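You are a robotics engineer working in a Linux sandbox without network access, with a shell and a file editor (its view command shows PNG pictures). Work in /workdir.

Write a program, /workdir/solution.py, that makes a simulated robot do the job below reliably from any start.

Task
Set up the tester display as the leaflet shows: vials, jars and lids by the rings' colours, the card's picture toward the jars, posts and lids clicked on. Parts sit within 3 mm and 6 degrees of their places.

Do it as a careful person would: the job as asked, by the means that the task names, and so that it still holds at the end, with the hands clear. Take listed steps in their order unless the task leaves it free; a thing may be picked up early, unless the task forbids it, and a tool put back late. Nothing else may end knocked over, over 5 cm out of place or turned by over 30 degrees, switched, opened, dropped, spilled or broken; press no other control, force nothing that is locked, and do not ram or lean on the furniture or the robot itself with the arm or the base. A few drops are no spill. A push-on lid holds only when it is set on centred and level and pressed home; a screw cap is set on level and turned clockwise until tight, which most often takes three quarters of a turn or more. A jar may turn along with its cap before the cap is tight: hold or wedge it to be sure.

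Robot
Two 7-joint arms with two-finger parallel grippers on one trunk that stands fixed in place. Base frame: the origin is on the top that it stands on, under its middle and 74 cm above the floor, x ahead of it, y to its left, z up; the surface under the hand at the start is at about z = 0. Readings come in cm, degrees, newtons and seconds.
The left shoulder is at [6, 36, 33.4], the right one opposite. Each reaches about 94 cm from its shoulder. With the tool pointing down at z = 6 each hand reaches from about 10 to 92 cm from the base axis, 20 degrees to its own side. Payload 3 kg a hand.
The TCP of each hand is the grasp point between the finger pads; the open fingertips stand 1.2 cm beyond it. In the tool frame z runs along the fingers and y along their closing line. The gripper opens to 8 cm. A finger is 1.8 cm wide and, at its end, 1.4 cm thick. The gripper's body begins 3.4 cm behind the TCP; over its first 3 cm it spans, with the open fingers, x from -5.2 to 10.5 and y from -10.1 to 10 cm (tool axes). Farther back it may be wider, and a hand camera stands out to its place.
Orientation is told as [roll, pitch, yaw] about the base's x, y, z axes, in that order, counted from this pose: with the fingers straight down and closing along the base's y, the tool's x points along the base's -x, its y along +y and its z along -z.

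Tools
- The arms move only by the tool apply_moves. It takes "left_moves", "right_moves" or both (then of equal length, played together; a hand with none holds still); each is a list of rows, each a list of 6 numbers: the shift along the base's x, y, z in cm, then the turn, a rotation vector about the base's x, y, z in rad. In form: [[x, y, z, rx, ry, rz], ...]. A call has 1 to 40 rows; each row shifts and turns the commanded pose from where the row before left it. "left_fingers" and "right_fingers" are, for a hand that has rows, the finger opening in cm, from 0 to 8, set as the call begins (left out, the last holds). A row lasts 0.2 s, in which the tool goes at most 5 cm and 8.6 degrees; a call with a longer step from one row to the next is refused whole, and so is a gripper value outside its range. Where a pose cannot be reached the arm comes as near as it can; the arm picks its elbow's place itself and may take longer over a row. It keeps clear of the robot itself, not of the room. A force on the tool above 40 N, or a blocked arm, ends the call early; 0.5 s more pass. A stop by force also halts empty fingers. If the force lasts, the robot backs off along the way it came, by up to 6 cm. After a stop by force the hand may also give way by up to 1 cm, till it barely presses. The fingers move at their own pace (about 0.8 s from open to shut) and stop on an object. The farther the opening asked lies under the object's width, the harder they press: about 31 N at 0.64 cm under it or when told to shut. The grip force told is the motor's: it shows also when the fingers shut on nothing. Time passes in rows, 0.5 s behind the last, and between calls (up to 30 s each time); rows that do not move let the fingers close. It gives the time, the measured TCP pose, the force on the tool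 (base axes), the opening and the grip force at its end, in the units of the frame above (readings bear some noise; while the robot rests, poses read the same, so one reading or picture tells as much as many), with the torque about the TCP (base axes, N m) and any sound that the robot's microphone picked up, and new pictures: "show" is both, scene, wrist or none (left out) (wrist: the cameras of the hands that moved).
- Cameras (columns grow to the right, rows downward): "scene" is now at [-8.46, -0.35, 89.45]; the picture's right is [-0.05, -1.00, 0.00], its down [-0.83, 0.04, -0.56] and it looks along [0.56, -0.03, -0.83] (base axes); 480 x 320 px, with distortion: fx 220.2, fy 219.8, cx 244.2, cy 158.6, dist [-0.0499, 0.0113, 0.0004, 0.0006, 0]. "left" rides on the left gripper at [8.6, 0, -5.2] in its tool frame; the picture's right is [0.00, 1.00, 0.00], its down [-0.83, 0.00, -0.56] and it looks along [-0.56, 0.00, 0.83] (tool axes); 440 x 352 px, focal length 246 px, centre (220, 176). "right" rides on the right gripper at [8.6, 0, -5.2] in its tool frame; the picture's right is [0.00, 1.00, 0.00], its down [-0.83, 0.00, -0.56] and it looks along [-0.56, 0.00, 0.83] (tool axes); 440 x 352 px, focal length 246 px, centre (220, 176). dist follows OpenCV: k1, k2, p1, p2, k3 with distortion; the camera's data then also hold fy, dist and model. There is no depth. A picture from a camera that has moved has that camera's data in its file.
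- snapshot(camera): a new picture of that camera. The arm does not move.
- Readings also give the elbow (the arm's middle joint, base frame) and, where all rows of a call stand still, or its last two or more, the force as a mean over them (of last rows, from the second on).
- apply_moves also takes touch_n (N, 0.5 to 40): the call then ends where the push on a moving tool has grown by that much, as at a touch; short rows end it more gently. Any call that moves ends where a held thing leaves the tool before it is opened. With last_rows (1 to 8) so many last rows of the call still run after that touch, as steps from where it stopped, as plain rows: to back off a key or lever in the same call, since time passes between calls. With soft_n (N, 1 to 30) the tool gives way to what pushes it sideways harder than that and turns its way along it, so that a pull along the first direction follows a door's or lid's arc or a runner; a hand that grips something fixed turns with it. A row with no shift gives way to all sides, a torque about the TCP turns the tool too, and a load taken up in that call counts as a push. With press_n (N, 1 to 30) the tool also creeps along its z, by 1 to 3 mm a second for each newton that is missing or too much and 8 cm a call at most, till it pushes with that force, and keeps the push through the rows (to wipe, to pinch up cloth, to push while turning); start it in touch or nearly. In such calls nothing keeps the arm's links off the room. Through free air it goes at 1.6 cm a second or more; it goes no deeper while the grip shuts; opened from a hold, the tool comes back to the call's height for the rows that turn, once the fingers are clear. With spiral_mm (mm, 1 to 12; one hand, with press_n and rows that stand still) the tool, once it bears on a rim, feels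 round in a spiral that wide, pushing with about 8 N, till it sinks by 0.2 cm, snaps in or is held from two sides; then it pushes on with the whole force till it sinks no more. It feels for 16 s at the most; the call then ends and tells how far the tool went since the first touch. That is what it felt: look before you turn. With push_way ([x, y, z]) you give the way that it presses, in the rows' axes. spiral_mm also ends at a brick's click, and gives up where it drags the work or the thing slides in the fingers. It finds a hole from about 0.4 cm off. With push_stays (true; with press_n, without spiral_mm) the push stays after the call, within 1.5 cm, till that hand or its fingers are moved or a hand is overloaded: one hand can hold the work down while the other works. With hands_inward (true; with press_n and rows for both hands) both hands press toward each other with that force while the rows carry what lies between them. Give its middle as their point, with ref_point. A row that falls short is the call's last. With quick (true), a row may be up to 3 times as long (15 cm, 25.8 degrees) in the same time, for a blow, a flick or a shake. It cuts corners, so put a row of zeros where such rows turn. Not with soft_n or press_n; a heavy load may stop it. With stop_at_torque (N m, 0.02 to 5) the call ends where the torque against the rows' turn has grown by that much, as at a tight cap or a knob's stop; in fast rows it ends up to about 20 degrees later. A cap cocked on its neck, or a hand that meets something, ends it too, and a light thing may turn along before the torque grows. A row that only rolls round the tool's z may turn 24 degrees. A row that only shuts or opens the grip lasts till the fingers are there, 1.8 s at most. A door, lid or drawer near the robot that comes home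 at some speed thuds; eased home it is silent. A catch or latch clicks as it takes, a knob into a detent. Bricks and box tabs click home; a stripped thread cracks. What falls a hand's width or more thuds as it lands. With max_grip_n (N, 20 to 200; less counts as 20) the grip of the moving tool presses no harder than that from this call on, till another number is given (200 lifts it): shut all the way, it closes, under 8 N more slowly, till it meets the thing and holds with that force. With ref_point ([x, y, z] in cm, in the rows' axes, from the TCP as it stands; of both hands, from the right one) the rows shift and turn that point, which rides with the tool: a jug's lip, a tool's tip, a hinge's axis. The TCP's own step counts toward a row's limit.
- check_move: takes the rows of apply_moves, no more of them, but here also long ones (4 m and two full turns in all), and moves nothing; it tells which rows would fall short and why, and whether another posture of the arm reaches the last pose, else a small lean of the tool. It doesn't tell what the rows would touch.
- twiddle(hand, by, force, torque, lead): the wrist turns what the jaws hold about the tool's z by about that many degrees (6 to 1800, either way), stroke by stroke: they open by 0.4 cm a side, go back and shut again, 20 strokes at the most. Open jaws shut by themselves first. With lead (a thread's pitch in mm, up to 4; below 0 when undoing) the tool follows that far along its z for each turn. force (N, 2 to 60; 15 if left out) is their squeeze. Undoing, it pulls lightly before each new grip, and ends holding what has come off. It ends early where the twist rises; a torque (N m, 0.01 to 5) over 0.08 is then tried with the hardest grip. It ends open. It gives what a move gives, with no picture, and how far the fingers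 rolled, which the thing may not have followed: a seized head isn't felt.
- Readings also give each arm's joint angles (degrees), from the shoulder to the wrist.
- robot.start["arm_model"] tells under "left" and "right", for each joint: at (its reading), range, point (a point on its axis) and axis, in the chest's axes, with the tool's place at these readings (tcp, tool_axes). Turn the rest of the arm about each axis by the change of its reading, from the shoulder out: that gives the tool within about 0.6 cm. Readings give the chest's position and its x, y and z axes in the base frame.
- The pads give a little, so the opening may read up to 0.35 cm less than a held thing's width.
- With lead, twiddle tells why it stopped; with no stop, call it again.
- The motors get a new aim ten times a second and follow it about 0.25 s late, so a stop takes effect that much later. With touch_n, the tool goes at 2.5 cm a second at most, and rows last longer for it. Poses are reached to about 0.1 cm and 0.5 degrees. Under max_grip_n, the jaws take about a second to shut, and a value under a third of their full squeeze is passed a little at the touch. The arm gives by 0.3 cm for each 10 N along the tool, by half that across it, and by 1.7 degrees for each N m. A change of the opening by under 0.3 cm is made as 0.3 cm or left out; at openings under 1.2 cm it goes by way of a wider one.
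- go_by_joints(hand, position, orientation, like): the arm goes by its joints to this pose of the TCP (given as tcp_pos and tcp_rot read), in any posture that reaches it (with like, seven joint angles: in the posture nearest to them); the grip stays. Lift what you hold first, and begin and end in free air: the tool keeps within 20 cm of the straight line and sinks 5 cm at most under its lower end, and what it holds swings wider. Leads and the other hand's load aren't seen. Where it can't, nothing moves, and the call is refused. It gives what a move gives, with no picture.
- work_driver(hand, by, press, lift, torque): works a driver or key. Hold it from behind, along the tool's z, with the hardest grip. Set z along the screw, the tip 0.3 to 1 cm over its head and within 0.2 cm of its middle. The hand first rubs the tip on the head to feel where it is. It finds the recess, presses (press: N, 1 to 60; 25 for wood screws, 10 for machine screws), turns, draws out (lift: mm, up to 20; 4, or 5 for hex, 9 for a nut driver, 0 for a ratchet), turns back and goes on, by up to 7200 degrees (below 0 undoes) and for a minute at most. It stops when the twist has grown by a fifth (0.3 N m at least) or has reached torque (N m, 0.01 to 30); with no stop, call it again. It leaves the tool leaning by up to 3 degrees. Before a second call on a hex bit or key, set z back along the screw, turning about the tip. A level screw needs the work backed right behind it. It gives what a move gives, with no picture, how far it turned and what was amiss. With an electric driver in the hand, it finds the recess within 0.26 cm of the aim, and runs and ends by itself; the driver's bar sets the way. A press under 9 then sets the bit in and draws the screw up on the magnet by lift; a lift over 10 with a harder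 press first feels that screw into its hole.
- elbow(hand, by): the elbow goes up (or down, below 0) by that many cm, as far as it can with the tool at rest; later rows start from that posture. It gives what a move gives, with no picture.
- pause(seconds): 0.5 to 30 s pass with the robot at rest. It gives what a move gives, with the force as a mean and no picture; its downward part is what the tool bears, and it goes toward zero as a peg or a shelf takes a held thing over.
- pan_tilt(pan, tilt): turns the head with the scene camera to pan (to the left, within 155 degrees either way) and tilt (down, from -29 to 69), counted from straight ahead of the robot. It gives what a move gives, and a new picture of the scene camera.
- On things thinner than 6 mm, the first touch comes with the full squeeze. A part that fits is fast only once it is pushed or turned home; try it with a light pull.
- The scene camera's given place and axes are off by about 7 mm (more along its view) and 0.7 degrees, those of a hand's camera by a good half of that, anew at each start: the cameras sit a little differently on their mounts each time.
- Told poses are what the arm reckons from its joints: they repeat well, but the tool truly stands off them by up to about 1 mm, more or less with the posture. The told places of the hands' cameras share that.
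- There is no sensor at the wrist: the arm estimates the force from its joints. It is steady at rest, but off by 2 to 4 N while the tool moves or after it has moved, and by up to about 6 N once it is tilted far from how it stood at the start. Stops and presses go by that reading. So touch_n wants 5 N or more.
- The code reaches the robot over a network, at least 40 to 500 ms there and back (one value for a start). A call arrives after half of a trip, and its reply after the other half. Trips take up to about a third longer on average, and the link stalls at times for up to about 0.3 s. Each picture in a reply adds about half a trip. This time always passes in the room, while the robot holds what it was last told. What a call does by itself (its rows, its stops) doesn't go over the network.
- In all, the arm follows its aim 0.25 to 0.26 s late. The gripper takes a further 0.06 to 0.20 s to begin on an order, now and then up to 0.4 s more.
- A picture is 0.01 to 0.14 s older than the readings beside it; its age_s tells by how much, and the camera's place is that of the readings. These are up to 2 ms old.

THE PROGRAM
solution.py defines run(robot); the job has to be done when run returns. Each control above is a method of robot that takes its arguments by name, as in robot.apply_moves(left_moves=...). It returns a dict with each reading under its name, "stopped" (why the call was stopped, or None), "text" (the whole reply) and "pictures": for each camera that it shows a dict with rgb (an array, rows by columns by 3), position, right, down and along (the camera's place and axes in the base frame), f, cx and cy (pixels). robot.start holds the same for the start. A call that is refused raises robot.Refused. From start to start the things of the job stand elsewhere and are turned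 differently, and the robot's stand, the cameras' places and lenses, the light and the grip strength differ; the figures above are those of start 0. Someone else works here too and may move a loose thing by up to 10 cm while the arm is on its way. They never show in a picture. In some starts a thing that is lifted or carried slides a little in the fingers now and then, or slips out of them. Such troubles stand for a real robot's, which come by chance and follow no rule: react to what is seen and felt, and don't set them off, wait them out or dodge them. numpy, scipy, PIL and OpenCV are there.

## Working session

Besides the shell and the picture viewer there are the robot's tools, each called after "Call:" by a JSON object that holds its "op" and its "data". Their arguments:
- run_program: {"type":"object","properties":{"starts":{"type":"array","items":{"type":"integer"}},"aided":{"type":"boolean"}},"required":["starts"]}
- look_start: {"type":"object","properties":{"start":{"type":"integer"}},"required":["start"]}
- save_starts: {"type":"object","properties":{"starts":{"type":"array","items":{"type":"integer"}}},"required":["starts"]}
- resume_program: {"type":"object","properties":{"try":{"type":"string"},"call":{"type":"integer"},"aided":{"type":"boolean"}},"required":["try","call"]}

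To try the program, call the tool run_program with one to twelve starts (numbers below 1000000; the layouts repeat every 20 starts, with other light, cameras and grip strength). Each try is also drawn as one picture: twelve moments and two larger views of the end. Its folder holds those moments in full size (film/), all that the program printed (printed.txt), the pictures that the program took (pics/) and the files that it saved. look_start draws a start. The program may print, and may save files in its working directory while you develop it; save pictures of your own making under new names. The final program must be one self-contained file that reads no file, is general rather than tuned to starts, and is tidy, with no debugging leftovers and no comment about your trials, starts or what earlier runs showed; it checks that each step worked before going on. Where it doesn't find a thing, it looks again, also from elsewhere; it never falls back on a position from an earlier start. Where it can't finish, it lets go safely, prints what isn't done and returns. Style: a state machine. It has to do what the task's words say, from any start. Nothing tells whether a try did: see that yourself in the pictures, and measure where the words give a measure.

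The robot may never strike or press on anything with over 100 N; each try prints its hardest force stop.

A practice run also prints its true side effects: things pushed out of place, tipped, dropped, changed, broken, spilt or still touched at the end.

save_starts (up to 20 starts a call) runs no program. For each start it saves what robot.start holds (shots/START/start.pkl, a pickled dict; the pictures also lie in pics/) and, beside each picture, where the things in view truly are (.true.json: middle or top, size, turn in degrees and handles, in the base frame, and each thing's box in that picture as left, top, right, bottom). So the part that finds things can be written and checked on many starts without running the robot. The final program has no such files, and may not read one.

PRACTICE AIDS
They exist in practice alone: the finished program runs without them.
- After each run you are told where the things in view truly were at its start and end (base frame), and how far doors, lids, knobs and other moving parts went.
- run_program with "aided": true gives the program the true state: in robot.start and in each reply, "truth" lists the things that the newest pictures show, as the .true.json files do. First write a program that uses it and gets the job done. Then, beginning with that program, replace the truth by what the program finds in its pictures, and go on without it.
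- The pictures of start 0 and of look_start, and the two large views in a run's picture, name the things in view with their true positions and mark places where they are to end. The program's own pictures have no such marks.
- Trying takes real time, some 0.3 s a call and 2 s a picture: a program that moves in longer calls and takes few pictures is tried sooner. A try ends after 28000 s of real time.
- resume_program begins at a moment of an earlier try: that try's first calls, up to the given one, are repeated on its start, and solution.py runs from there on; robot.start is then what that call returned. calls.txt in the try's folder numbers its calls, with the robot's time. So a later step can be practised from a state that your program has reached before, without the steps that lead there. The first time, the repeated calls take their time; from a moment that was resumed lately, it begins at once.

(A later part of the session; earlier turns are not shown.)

View /workdir/runs/048_start100/film.png

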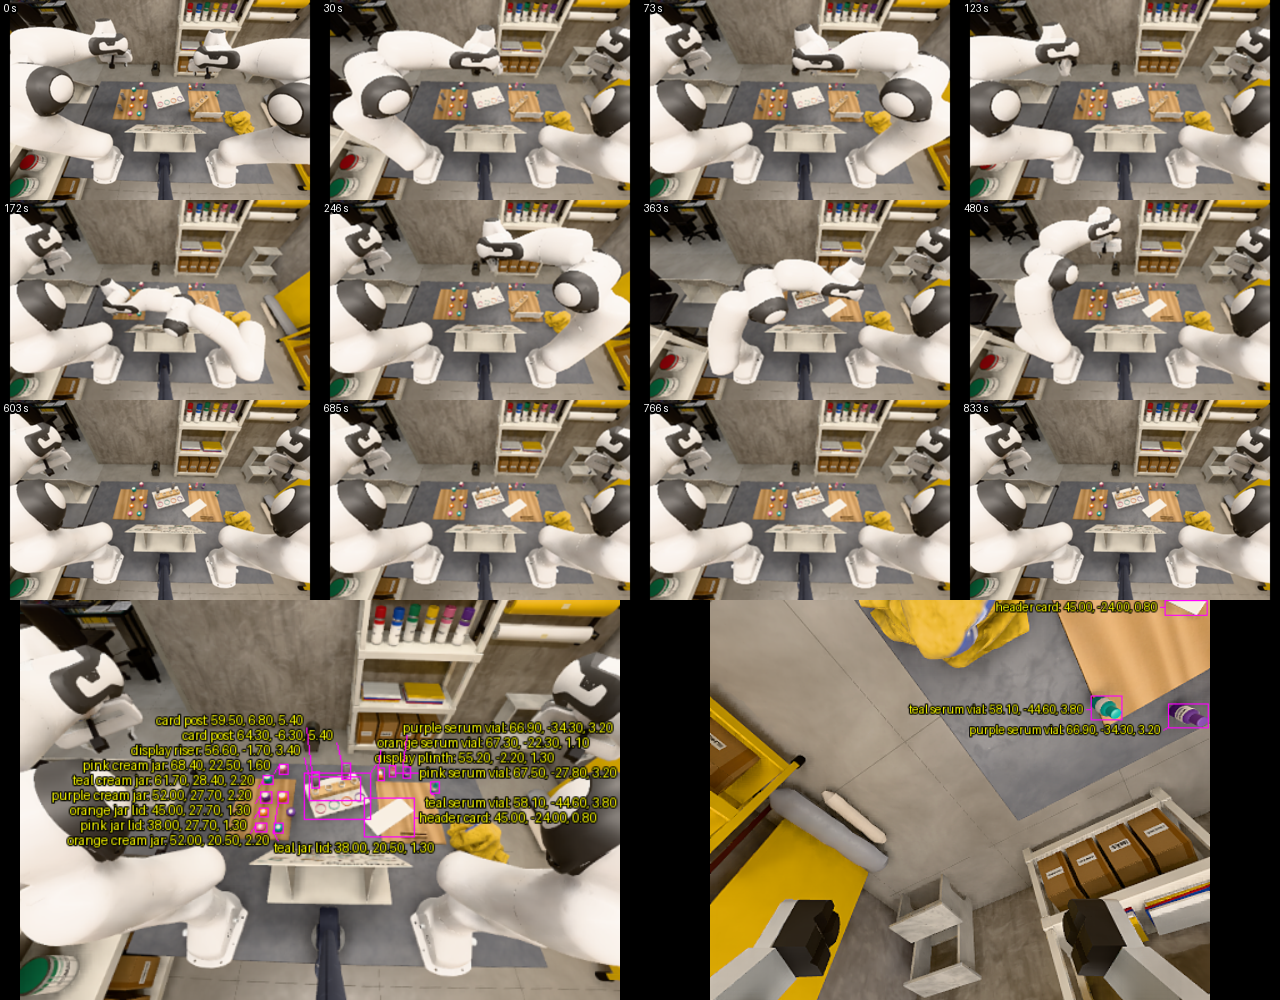

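```bash
cd /workdir/dev && ls -la && wc -l p*.py && md5sum /workdir/solution.py /workdir/tmp/final_048.py && cat build.sh
```

```text
total 432
drwxr-xr-x  2 agent agent  4096 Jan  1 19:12 .
drwxr-xr-x 10 agent agent  4096 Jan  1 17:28 ..
-rwxr-xr-x  1 agent agent   345 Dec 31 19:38 build.sh
-rw-r--r--  1 agent agent   376 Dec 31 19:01 col.py
-rw-r--r--  1 agent agent   937 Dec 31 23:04 d1.py
-rw-r--r--  1 agent agent  1229 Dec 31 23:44 d10.py
-rw-r--r--  1 agent agent   803 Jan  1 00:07 d11.py
-rw-r--r--  1 agent agent   851 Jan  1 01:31 d12.py
-rw-r--r--  1 agent agent   901 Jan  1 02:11 d13.py
-rw-r--r--  1 agent agent   466 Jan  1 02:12 d14.py
-rw-r--r--  1 agent agent   326 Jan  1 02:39 d15.py
-rw-r--r--  1 agent agent   470 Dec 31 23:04 d2.py
-rw-r--r--  1 agent agent   613 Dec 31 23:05 d3.py
-rw-r--r--  1 agent agent  1091 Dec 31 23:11 d4.py
-rw-r--r--  1 agent agent   424 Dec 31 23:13 d5.py
-rw-r--r--  1 agent agent  1164 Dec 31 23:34 d6.py
-rw-r--r--  1 agent agent   275 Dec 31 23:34 d7.py
-rw-r--r--  1 agent agent   576 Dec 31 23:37 d8.py
-rw-r--r--  1 agent agent   451 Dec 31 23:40 d9.py
-rw-r--r--  1 agent agent  1516 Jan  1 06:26 e.py
-rw-r--r--  1 agent agent  1078 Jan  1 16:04 e1.py
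-rw-r--r--  1 agent agent   506 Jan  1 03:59 e10.py
-rw-r--r--  1 agent agent   758 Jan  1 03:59 e11.py
-rw-r--r--  1 agent agent   619 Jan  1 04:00 e12.py
-rw-r--r--  1 agent agent  2242 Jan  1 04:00 e13.py
-rw-r--r--  1 agent agent  1514 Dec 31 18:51 e2.py
-rw-r--r--  1 agent agent  1027 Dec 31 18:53 e3.py
-rw-r--r--  1 agent agent  2710 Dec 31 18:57 e4.py
-rw-r--r--  1 agent agent  1487 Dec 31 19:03 e5.py
-rw-r--r--  1 agent agent  2206 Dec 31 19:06 e6.py
-rw-r--r--  1 agent agent   831 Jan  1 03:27 e7.py
-rw-r--r--  1 agent agent   338 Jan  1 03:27 e8.py
-rw-r--r--  1 agent agent  1131 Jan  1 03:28 e9.py
-rw-r--r--  1 agent agent   460 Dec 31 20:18 ed.py
-rw-r--r--  1 agent agent  2254 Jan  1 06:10 inner.py
-rw-r--r--  1 agent agent  1147 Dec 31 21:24 ins.py
-rwxr-xr-x  1 agent agent   171 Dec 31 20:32 lg.sh
-rw-r--r--  1 agent agent  5222 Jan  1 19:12 lib.py
-rw-r--r--  1 agent agent  3082 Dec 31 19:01 meas0.py
-rw-r--r--  1 agent agent  4886 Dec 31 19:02 meas1.py
-rw-r--r--  1 agent agent  2050 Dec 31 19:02 meas2.py
-rw-r--r--  1 agent agent  1101 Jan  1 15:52 mkset.py
-rw-r--r--  1 agent agent  1105 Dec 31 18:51 mont.py
-rw-r--r--  1 agent agent   986 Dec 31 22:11 moved.py
-rw-r--r--  1 agent agent 10493 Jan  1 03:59 p1_geom.py
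-rw-r--r--  1 agent agent  5115 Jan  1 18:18 p2_parts.py
-rw-r--r--  1 agent agent 23790 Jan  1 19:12 p3_vision.py
-rw-r--r--  1 agent agent 10145 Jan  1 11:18 p4_arm.py
-rw-r--r--  1 agent agent 20026 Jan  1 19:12 p5_world.py
-rw-r--r--  1 agent agent 13382 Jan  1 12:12 p6_plan.py
-rw-r--r--  1 agent agent 28647 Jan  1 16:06 p7_job.py
-rw-r--r--  1 agent agent   912 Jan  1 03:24 s_align.py
-rw-r--r--  1 agent agent   568 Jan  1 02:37 s_held.py
-rw-r--r--  1 agent agent  1440 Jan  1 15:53 set2.py
-rw-r--r--  1 agent agent  2447 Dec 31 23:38 sim_plan.py
-rw-r--r--  1 agent agent   672 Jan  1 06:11 t.py
-rw-r--r--  1 agent agent   803 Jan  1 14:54 t1.py
-rw-r--r--  1 agent agent  1337 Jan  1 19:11 t104.py
-rw-r--r--  1 agent agent   533 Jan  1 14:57 t2.py
-rw-r--r--  1 agent agent   688 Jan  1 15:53 t3.py
-rw-r--r--  1 agent agent  2211 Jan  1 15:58 t4.py
-rw-r--r--  1 agent agent  1763 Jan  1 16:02 t5.py
-rw-r--r--  1 agent agent   899 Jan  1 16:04 t6.py
-rw-r--r--  1 agent agent   611 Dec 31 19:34 t_box.py
-rw-r--r--  1 agent agent  1755 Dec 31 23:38 t_card.py
-rw-r--r--  1 agent agent   603 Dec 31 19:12 t_feat.py
-rw-r--r--  1 agent agent  1018 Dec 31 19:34 t_fit.py
-rw-r--r--  1 agent agent  1673 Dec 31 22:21 t_lying.py
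-rw-r--r--  1 agent agent  1464 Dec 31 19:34 t_parts.py
-rw-r--r--  1 agent agent  1317 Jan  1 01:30 t_post.py
-rw-r--r--  1 agent agent  2116 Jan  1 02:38 t_post2.py
-rw-r--r--  1 agent agent  1464 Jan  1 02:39 t_post3.py
-rw-r--r--  1 agent agent  1691 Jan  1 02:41 t_post4.py
-rw-r--r--  1 agent agent  1581 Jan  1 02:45 t_post5.py
-rw-r--r--  1 agent agent  1572 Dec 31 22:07 t_riser.py
-rw-r--r--  1 agent agent  1298 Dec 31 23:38 t_riser2.py
-rw-r--r--  1 agent agent  1006 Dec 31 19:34 t_scene.py
-rw-r--r--  1 agent agent 10204 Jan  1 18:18 tail.py
-rw-r--r--  1 agent agent  1923 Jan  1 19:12 tcol.py
-rw-r--r--  1 agent agent  1558 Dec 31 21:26 tune.py
-rw-r--r--  1 agent agent  2446 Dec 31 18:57 xlib.py
   253 p1_geom.py
   106 p2_parts.py
   421 p3_vision.py
   207 p4_arm.py
   364 p5_world.py
   246 p6_plan.py
   578 p7_job.py
  2175 total
cfb6a9fbcb1eca8f072407a16ce23270  /workdir/solution.py
cfb6a9fbcb1eca8f072407a16ce23270  /workdir/tmp/final_048.py
#!/bin/bash
# usage: build.sh [final] [extra python line]
cd /workdir
if [ "$1" = final ]; then cat dev/p[0-9]_*.py > solution.py; else cat dev/p[0-9]_*.py dev/tail.py > solution.py; echo "$1" >> solution.py; fi
python3 -m pyflakes solution.py 2>/dev/null | head; python3 -c "import ast;ast.parse(open('solution.py').read())"; wc -l solution.py
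```

```bash
cd /workdir/dev && cat p1_geom.py p2_parts.py
```

```text
"""Sets up the tester display in the leaflet's order: posts, riser, card, vials, jars, lids.

Lengths are in cm and angles in degrees. A pose is a 4 x 4 matrix in the base frame. A part's
own frame has its origin in the middle of its underside, z up and x along its length.
"""
from copy import copy
from dataclasses import dataclass
from functools import cache, cached_property
from itertools import product

import cv2
import numpy as np
from scipy.optimize import least_squares, linear_sum_assignment
from scipy.spatial.transform import Rotation

# ------------------------------------------------------------------------------------ poses

UP = np.array([0.0, 0.0, 1.0])
TOOL_DOWN = np.diag([-1.0, 1.0, -1.0])


def turn(axis, degrees):
    return Rotation.from_euler(axis, degrees, degrees=True).as_matrix()


def pose_of(position=(0, 0, 0), axes=None):
    pose = np.eye(4)
    pose[:3, 3] = position
    if axes is not None:
        pose[:3, :3] = axes
    return pose


def upright(x, y, z, yaw=0.0):
    return pose_of((x, y, z), turn("z", yaw))


def inverse(pose):
    axes = pose[:3, :3].T
    return pose_of(-axes @ pose[:3, 3], axes)


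def apply(pose, points):
    return np.asarray(points, float) @ pose[:3, :3].T + pose[:3, 3]


def shifted(pose, shift):
    return pose_of(pose[:3, 3] + shift, pose[:3, :3])


def raised(pose, height):
    return shifted(pose, (height - pose[2, 3]) * UP)


def nudged(pose, twist):
    """The pose shifted by twist[:3] and turned about its origin by twist[3:] (radians)."""
    return pose_of(pose[:3, 3] + twist[:3], cv2.Rodrigues(np.array(twist[3:], float))[0] @ pose[:3, :3])


def twist_between(start, end):
    spin = Rotation.from_matrix(end[:3, :3] @ start[:3, :3].T).as_rotvec()
    return np.concatenate([end[:3, 3] - start[:3, 3], spin])


def covariance_of(spreads, axes=np.eye(3)):
    """The covariance of a twist from its spreads: three shifts and three turns (degrees) along `axes`."""
    frame = np.kron(np.eye(2), axes)
    return frame @ np.diag(np.square([*spreads[:3], *np.radians(spreads[3:])])) @ frame.T


def yaw_of(pose):
    return float(np.degrees(np.arctan2(pose[1, 0], pose[0, 0])))


def tilt_of(pose):
    return float(np.degrees(np.arccos(np.clip(pose[2, 2], -1, 1))))


def wrap(angle, period=360.0):
    return (angle + period / 2) % period - period / 2


def unit(vectors):
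    vectors = np.asarray(vectors, float)
    return vectors / np.maximum(np.linalg.norm(vectors, axis=-1, keepdims=True), 1e-9)


def tool_axes(heading, lean=0.0):
    """Fingers down, the camera looking toward `heading`, the hand leaning to the camera's side."""
    return turn("z", heading) @ turn("y", -lean) @ TOOL_DOWN


# ----------------------------------------------------------------------------------- solids


class Box:
    def __init__(self, paint, x, y, z):
        self.paint = paint
        self.low, self.high = np.array([x, y, z], float).T
        self.middle, self.half = (self.low + self.high) / 2, (self.high - self.low) / 2

    def hit(self, eye, rays):
        """How far along each ray the solid is met (inf if not), and the axis of the face met."""
        safe = np.where(np.abs(rays) < 1e-9, 1e-9, rays)
        first, second = (self.low - eye) / safe, (self.high - eye) / safe
        entries = np.minimum(first, second)
        near, far = entries.max(axis=1), np.maximum(first, second).min(axis=1)
        return np.where((near < far) & (near > 0), near, np.inf), entries.argmax(axis=1)

    def distance(self, points):
        beyond = np.abs(points - self.middle) - self.half
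        return np.linalg.norm(np.maximum(beyond, 0), axis=-1) + np.minimum(beyond.max(axis=-1), 0)

    def edges(self, eye, spacing):
        """Points along the lines that may show in a picture, and the lines' directions."""
        points, tangents = [], []
        for axis in range(3):
            along = spread(self.half[axis], spacing)
            for first in (-1, 1):
                for second in (-1, 1):
                    corner = self.middle + np.roll([0, first, second], axis) * self.half
                    points.append(corner + np.outer(along, np.eye(3)[axis]))
                    tangents.append(np.tile(np.eye(3)[axis], (len(along), 1)))
        return np.vstack(points), np.vstack(tangents)


class Tube:
    """An upright cylinder, hollow if it has a bore."""

    def __init__(self, paint, radius, z, bore=0.0, at=(0.0, 0.0)):
        self.paint, self.radius, self.bore = paint, radius, bore
        self.low, self.high = np.array([*np.subtract(at, radius), z[0]]), np.array([*np.add(at, radius), z[1]])
        self.middle, self.half = (self.low + self.high) / 2, (self.high - self.low) / 2

    def hit(self, eye, rays):
        eye = eye - self.middle
        square = np.maximum((rays[:, :2] ** 2).sum(axis=1), 1e-12)
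        closest = -(rays[:, :2] @ eye[:2]) / square
        miss = eye[:2] @ eye[:2] - square * closest ** 2
        hits = []
        for radius, side in ((self.radius, -1), (self.bore, 1)):
            reach = closest + side * np.sqrt(np.maximum(radius ** 2 - miss, 0) / square)
            met = (miss < radius ** 2 - 1e-9) & (np.abs(eye[2] + reach * rays[:, 2]) <= self.half[2])
            hits.append(np.where(met & (reach > 0), reach, np.inf))
        rise = np.where(np.abs(rays[:, 2]) < 1e-9, 1e-9, rays[:, 2])
        reach = (-np.sign(rise) * self.half[2] - eye[2]) / rise
        off = np.linalg.norm(eye[:2] + reach[:, None] * rays[:, :2], axis=1)
        hits.append(np.where((off <= self.radius) & (off >= self.bore) & (reach > 0), reach, np.inf))
        return np.min(hits, axis=0), np.where(np.argmin(hits, axis=0) == 2, 2, 0)

    def distance(self, points):
        offset = points - self.middle
        beyond = np.stack([np.linalg.norm(offset[..., :2], axis=-1) - self.radius,
                           np.abs(offset[..., 2]) - self.half[2]], axis=-1)
        return np.linalg.norm(np.maximum(beyond, 0), axis=-1) + np.minimum(beyond.max(axis=-1), 0)

    def edges(self, eye, spacing):
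        points, tangents = [], []
        for radius in (self.radius, self.bore) if self.bore else (self.radius,):
            angle = np.linspace(0, 2 * np.pi, max(10, int(2 * np.pi * radius / spacing)), endpoint=False)
            outward = np.stack([np.cos(angle), np.sin(angle), 0 * angle], axis=1)
            for side in (-1, 1):
                points.append(self.middle + radius * outward + side * self.half[2] * UP)
                tangents.append(np.cross(UP, outward))
        toward = (eye - self.middle)[:2]
        if np.hypot(*toward) > self.radius:
            along = spread(self.half[2], spacing)
            for side in (-1, 1):
                angle = np.arctan2(toward[1], toward[0]) + side * np.arccos(self.radius / np.hypot(*toward))
                flank = self.middle + self.radius * np.array([np.cos(angle), np.sin(angle), 0])
                points.append(flank + np.outer(along, UP))
                tangents.append(np.tile(UP, (len(along), 1)))
        return np.vstack(points), np.vstack(tangents)


class Slanted:
    """A solid that is set at a pose of its own within its body."""

    def __init__(self, solid, pose):
        self.solid, self.pose, self.back, self.paint = solid, pose, inverse(pose), solid.paint

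    def hit(self, eye, rays):
        return self.solid.hit(apply(self.back, eye), rays @ self.pose[:3, :3])

    def distance(self, points):
        return self.solid.distance(apply(self.back, points))

    def edges(self, eye, spacing):
        points, tangents = self.solid.edges(apply(self.back, eye), spacing)
        return apply(self.pose, points), tangents @ self.pose[:3, :3].T


def spread(half, spacing):
    count = max(1, int(round(2 * half / spacing)))
    return ((np.arange(count) + 0.5) / count * 2 - 1) * half


class Shape:
    """A rigid body made of solids.

    `symmetry` is the turn about z that maps it onto itself (0: any).
    """

    def __init__(self, solids, symmetry=360):
        self.solids, self.symmetry = solids, symmetry
        self.skin = self.edges(np.array([50.0, 0, 0]), 0.5)[0]
        self.middle = (self.skin.min(axis=0) + self.skin.max(axis=0)) / 2
        self.half = self.skin.max(axis=0) - self.middle
        self.radius = np.linalg.norm(self.half)
        self.templates = {}

    @cached_property
    def core(self):
        """The first solid alone: the one on which other things rest."""
        return Shape(self.solids[:1], min(self.symmetry, 180))

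    def edges(self, eye, spacing):
        points, tangents = zip(*(solid.edges(eye, spacing) for solid in self.solids))
        return np.vstack(points), np.vstack(tangents)

    def cast(self, eye, rays):
        """Per ray: how far the body is, which solid is met (-1: none), and the axis of the face met."""
        reach, face = np.array([solid.hit(eye, rays) for solid in self.solids]).transpose(1, 0, 2)
        index, each = reach.argmin(axis=0), np.arange(len(rays))
        return reach[index, each], np.where(np.isfinite(reach[index, each]), index, -1), face[index, each]

    def distance(self, points):
        return min(solid.distance(points).min() for solid in self.solids)

    def nearest_alike(self, pose, other):
        """Of the poses that look just like `pose`, the one that is nearest to `other`."""
        axes = pose[:3, :3].T @ other[:3, :3]
        spin = np.degrees(np.arctan2(axes[1, 0] - axes[0, 1], axes[0, 0] + axes[1, 1]))
        return pose @ upright(0, 0, 0, spin - wrap(spin, self.symmetry) if self.symmetry else spin)

    def separation(self, pose, other):
        """How far any point of the body moves at most between two poses."""
        moves = apply(self.nearest_alike(pose, other), self.skin) - apply(other, self.skin)
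        return np.linalg.norm(moves, axis=1).max()


def gap_between(shape, pose, other, other_pose, enough=4.0):
    """The clearance between two bodies, exact only where it is less than `enough`."""
    gap = enough
    for first, second, relative in ((shape, other, inverse(other_pose) @ pose),
                                    (other, shape, inverse(pose) @ other_pose)):
        if np.linalg.norm(apply(relative, first.middle) - second.middle) > first.radius + second.radius + enough:
            break
        points = apply(relative, first.skin)
        points = points[np.all(np.abs(points - second.middle) < second.half + enough, axis=1)]
        if len(points):
            gap = min(gap, second.distance(points))
    return gap


# ------------------------------------------------------------------------ the kit and the hand

COLOURS = ("pink", "teal", "orange", "purple")
BOARD_TOP = 0.6                     # the parts stand on the table or on boards this thick
PLINTH_TOP, RISER_TOP, SLOT_FLOOR, JAR_SHOULDER = 1.4, 2.8, 6.2, 2.4
COLUMNS = (-8.7, -2.9, 2.9, 8.7)    # rings and collars, along the plinth
RING_ROW, RISER_ROW, POST_ROW, POST_SPAN = -5.5, 1.4, 7.1, 7.0


def both_ways(half):
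    return -half, half


def plinth_shape(ring_colours):
    solids = [Box("white", both_ways(12.2), both_ways(8.8), (0.4, PLINTH_TOP - 0.02))]
    for x, colour in zip(COLUMNS, ring_colours):
        solids += [Tube(colour, 2.25, z, bore, (x, RING_ROW)) for z, bore in (((PLINTH_TOP, 2.03), 1.99), ((2.03, 2.17), 2.16))]
    for side in (-1, 1):
        solids.append(Tube("steel", 0.37, (PLINTH_TOP, 2.55), at=(side * 5.8, RISER_ROW)))
        for offset in (-0.6, 0.6):
            solids.append(Tube("steel", 0.22, (PLINTH_TOP, 2.33), at=(side * POST_SPAN + offset, POST_ROW)))
    return Shape(solids)


def post_shape(slot="shade", top="grey"):
    """A bar with a slot across its upper end, wider at the mouth."""
    solids = [Box("grey", both_ways(1.3), both_ways(0.9), (0, SLOT_FLOOR - 0.01)),
              Box(slot, both_ways(1.295), both_ways(0.245), (SLOT_FLOOR - 0.02, SLOT_FLOOR))]
    for side in (-1, 1):
        for paint, half, inner, outer, z in (("grey", 1.3, 0.25, 0.9, (SLOT_FLOOR - 0.02, 7.74)),
                                             ("grey", 1.3, 0.41, 0.9, (7.73, 7.995)),
                                             (slot, 1.295, 0.245, 0.41, (SLOT_FLOOR, 7.75)),
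                                             (top, 1.295, 0.413, 0.897, (7.99, 8.0))):
            solids.append(Box(paint, both_ways(half), sorted((side * inner, side * outer)), z))
    return Shape(solids, 180)


SHADED_POST = post_shape("black", "black")      # as it looks under the hand that holds it
POST_ON_WHITE = Shape([Box("black", both_ways(1.3), both_ways(0.9), (0, 8.0))], 180)        # and against the plinth


def riser_shape():
    collars = [Tube("white", 1.47, (RISER_TOP, 4.0), bore=1.24, at=(x, 0)) for x in COLUMNS]
    return Shape([Box("wood", both_ways(10.8), both_ways(2.2), (0, RISER_TOP)), *collars], 180)


def card_shape():
    """The picture is on the side of -y; the back is plain."""
    return Shape([Box("white", both_ways(10.0), (-0.19, 0.2), (0, 8.4)),
                  Box("print", both_ways(9.99), (-0.2, -0.18), (2.4, 8.39)),
                  Box("pale", both_ways(9.99), (-0.2, -0.18), (0.005, 2.4))])


RIMS = {    # thin white lines on top of a part, as (x, y, weight); a negative weight marks where a line must have ended
    "riser": np.array([(x + 1.35 * np.cos(angle), 1.35 * np.sin(angle), 1) for x in COLUMNS for angle in np.arange(0, 6.2, 0.2)]),
    "card": np.array([(x, 0, 1 if abs(x) < 10 else -1) for x in spread(13.0, 0.2)])}


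def holder_shape():
    return Shape([Box("wood", both_ways(5.0), both_ways(1.0), (0, 1.0))])


def vial_shape(colour):
    return Shape([Tube(colour, 1.1, (0, 1.7)), Tube("white", 1.12, (1.7, 3.58)), Tube(colour, 1.1, (3.58, 4.0)),
                  Tube(colour, 0.95, (4.0, 4.25)), Tube(colour, 0.75, (4.25, 6.28))], 0)


def jar_shape(colour):
    return Shape([Tube(colour, 1.9, (0, JAR_SHOULDER)), Tube(colour, 1.52, (JAR_SHOULDER, 3.08)),
                  Tube("white", 1.38, (3.08, 3.11))], 0)


def lid_shape(colour):
    return Shape([Tube(colour, 1.9, (0, 1.15), bore=1.6), Tube(colour, 1.83, (0.95, 1.29)), Tube("white", 0.91, (1.29, 1.31)),
                  Tube(f"dark {colour}", 1.61, (0.01, 0.95), bore=1.59)], 0)


def leaflet_shape():
    """The leaflet on its stand, facing -y."""
    sheet = Slanted(Box("white", both_ways(20.8), (0, 30.0), (-0.2, 0)), pose_of(axes=turn("x", 60)))
    return Shape([sheet, Box("white", both_ways(20.8), (0, 19.0), (0, 0.2))])


def fingers_shape(opening):
    solids = []
    for side in (-1, 1):
        for paint, half, inner, outer, z in (("black", 0.9, 0.0, 1.4, (-0.8, 1.2)), ("steel", 0.95, 0.3, 2.0, (-1.7, -0.8)),
                                             ("steel", 1.05, 0.9, 2.7, (-3.7, -1.7))):
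            y = sorted((side * (opening / 2 + inner), side * (opening / 2 + outer)))
            solids.append(Box(paint, both_ways(half), y, z))
    return Shape(solids)


HAND_BODY = Shape([
    Box("white", both_ways(2.1), both_ways(10.3), (-7.0, -3.6)),
    Box("white", both_ways(3.1), both_ways(10.3), (-10.5, -7.0)),
    Box("grey", (-5.25, -2.0), both_ways(1.7), (-8.0, -4.2)),
    Box("grey", (7.5, 11.2), both_ways(1.6), (-8.0, -4.2)),
    Box("grey", (2.0, 7.5), both_ways(0.7), (-10.0, -6.4)),
    Tube("white", 9.0, (-15.0, -10.5)),
    Tube("white", 5.5, (-30.0, -15.0))])
SHOULDER = Shape([Tube("white", 9.5, (0, 10.0)), Tube("white", 12.0, (10.0, 43.0))])      # with room to turn
NECK = Shape([Tube("black", 6.5, (0, 28.0)), Tube("black", 5.0, (28.0, 70.0), at=(-5.0, 0))])
CAMERA_IN_TOOL = pose_of((8.6, 0, -5.2), np.array([[0, 1, 0], [-0.828, 0, -0.5608], [-0.5608, 0, 0.828]]).T)
```

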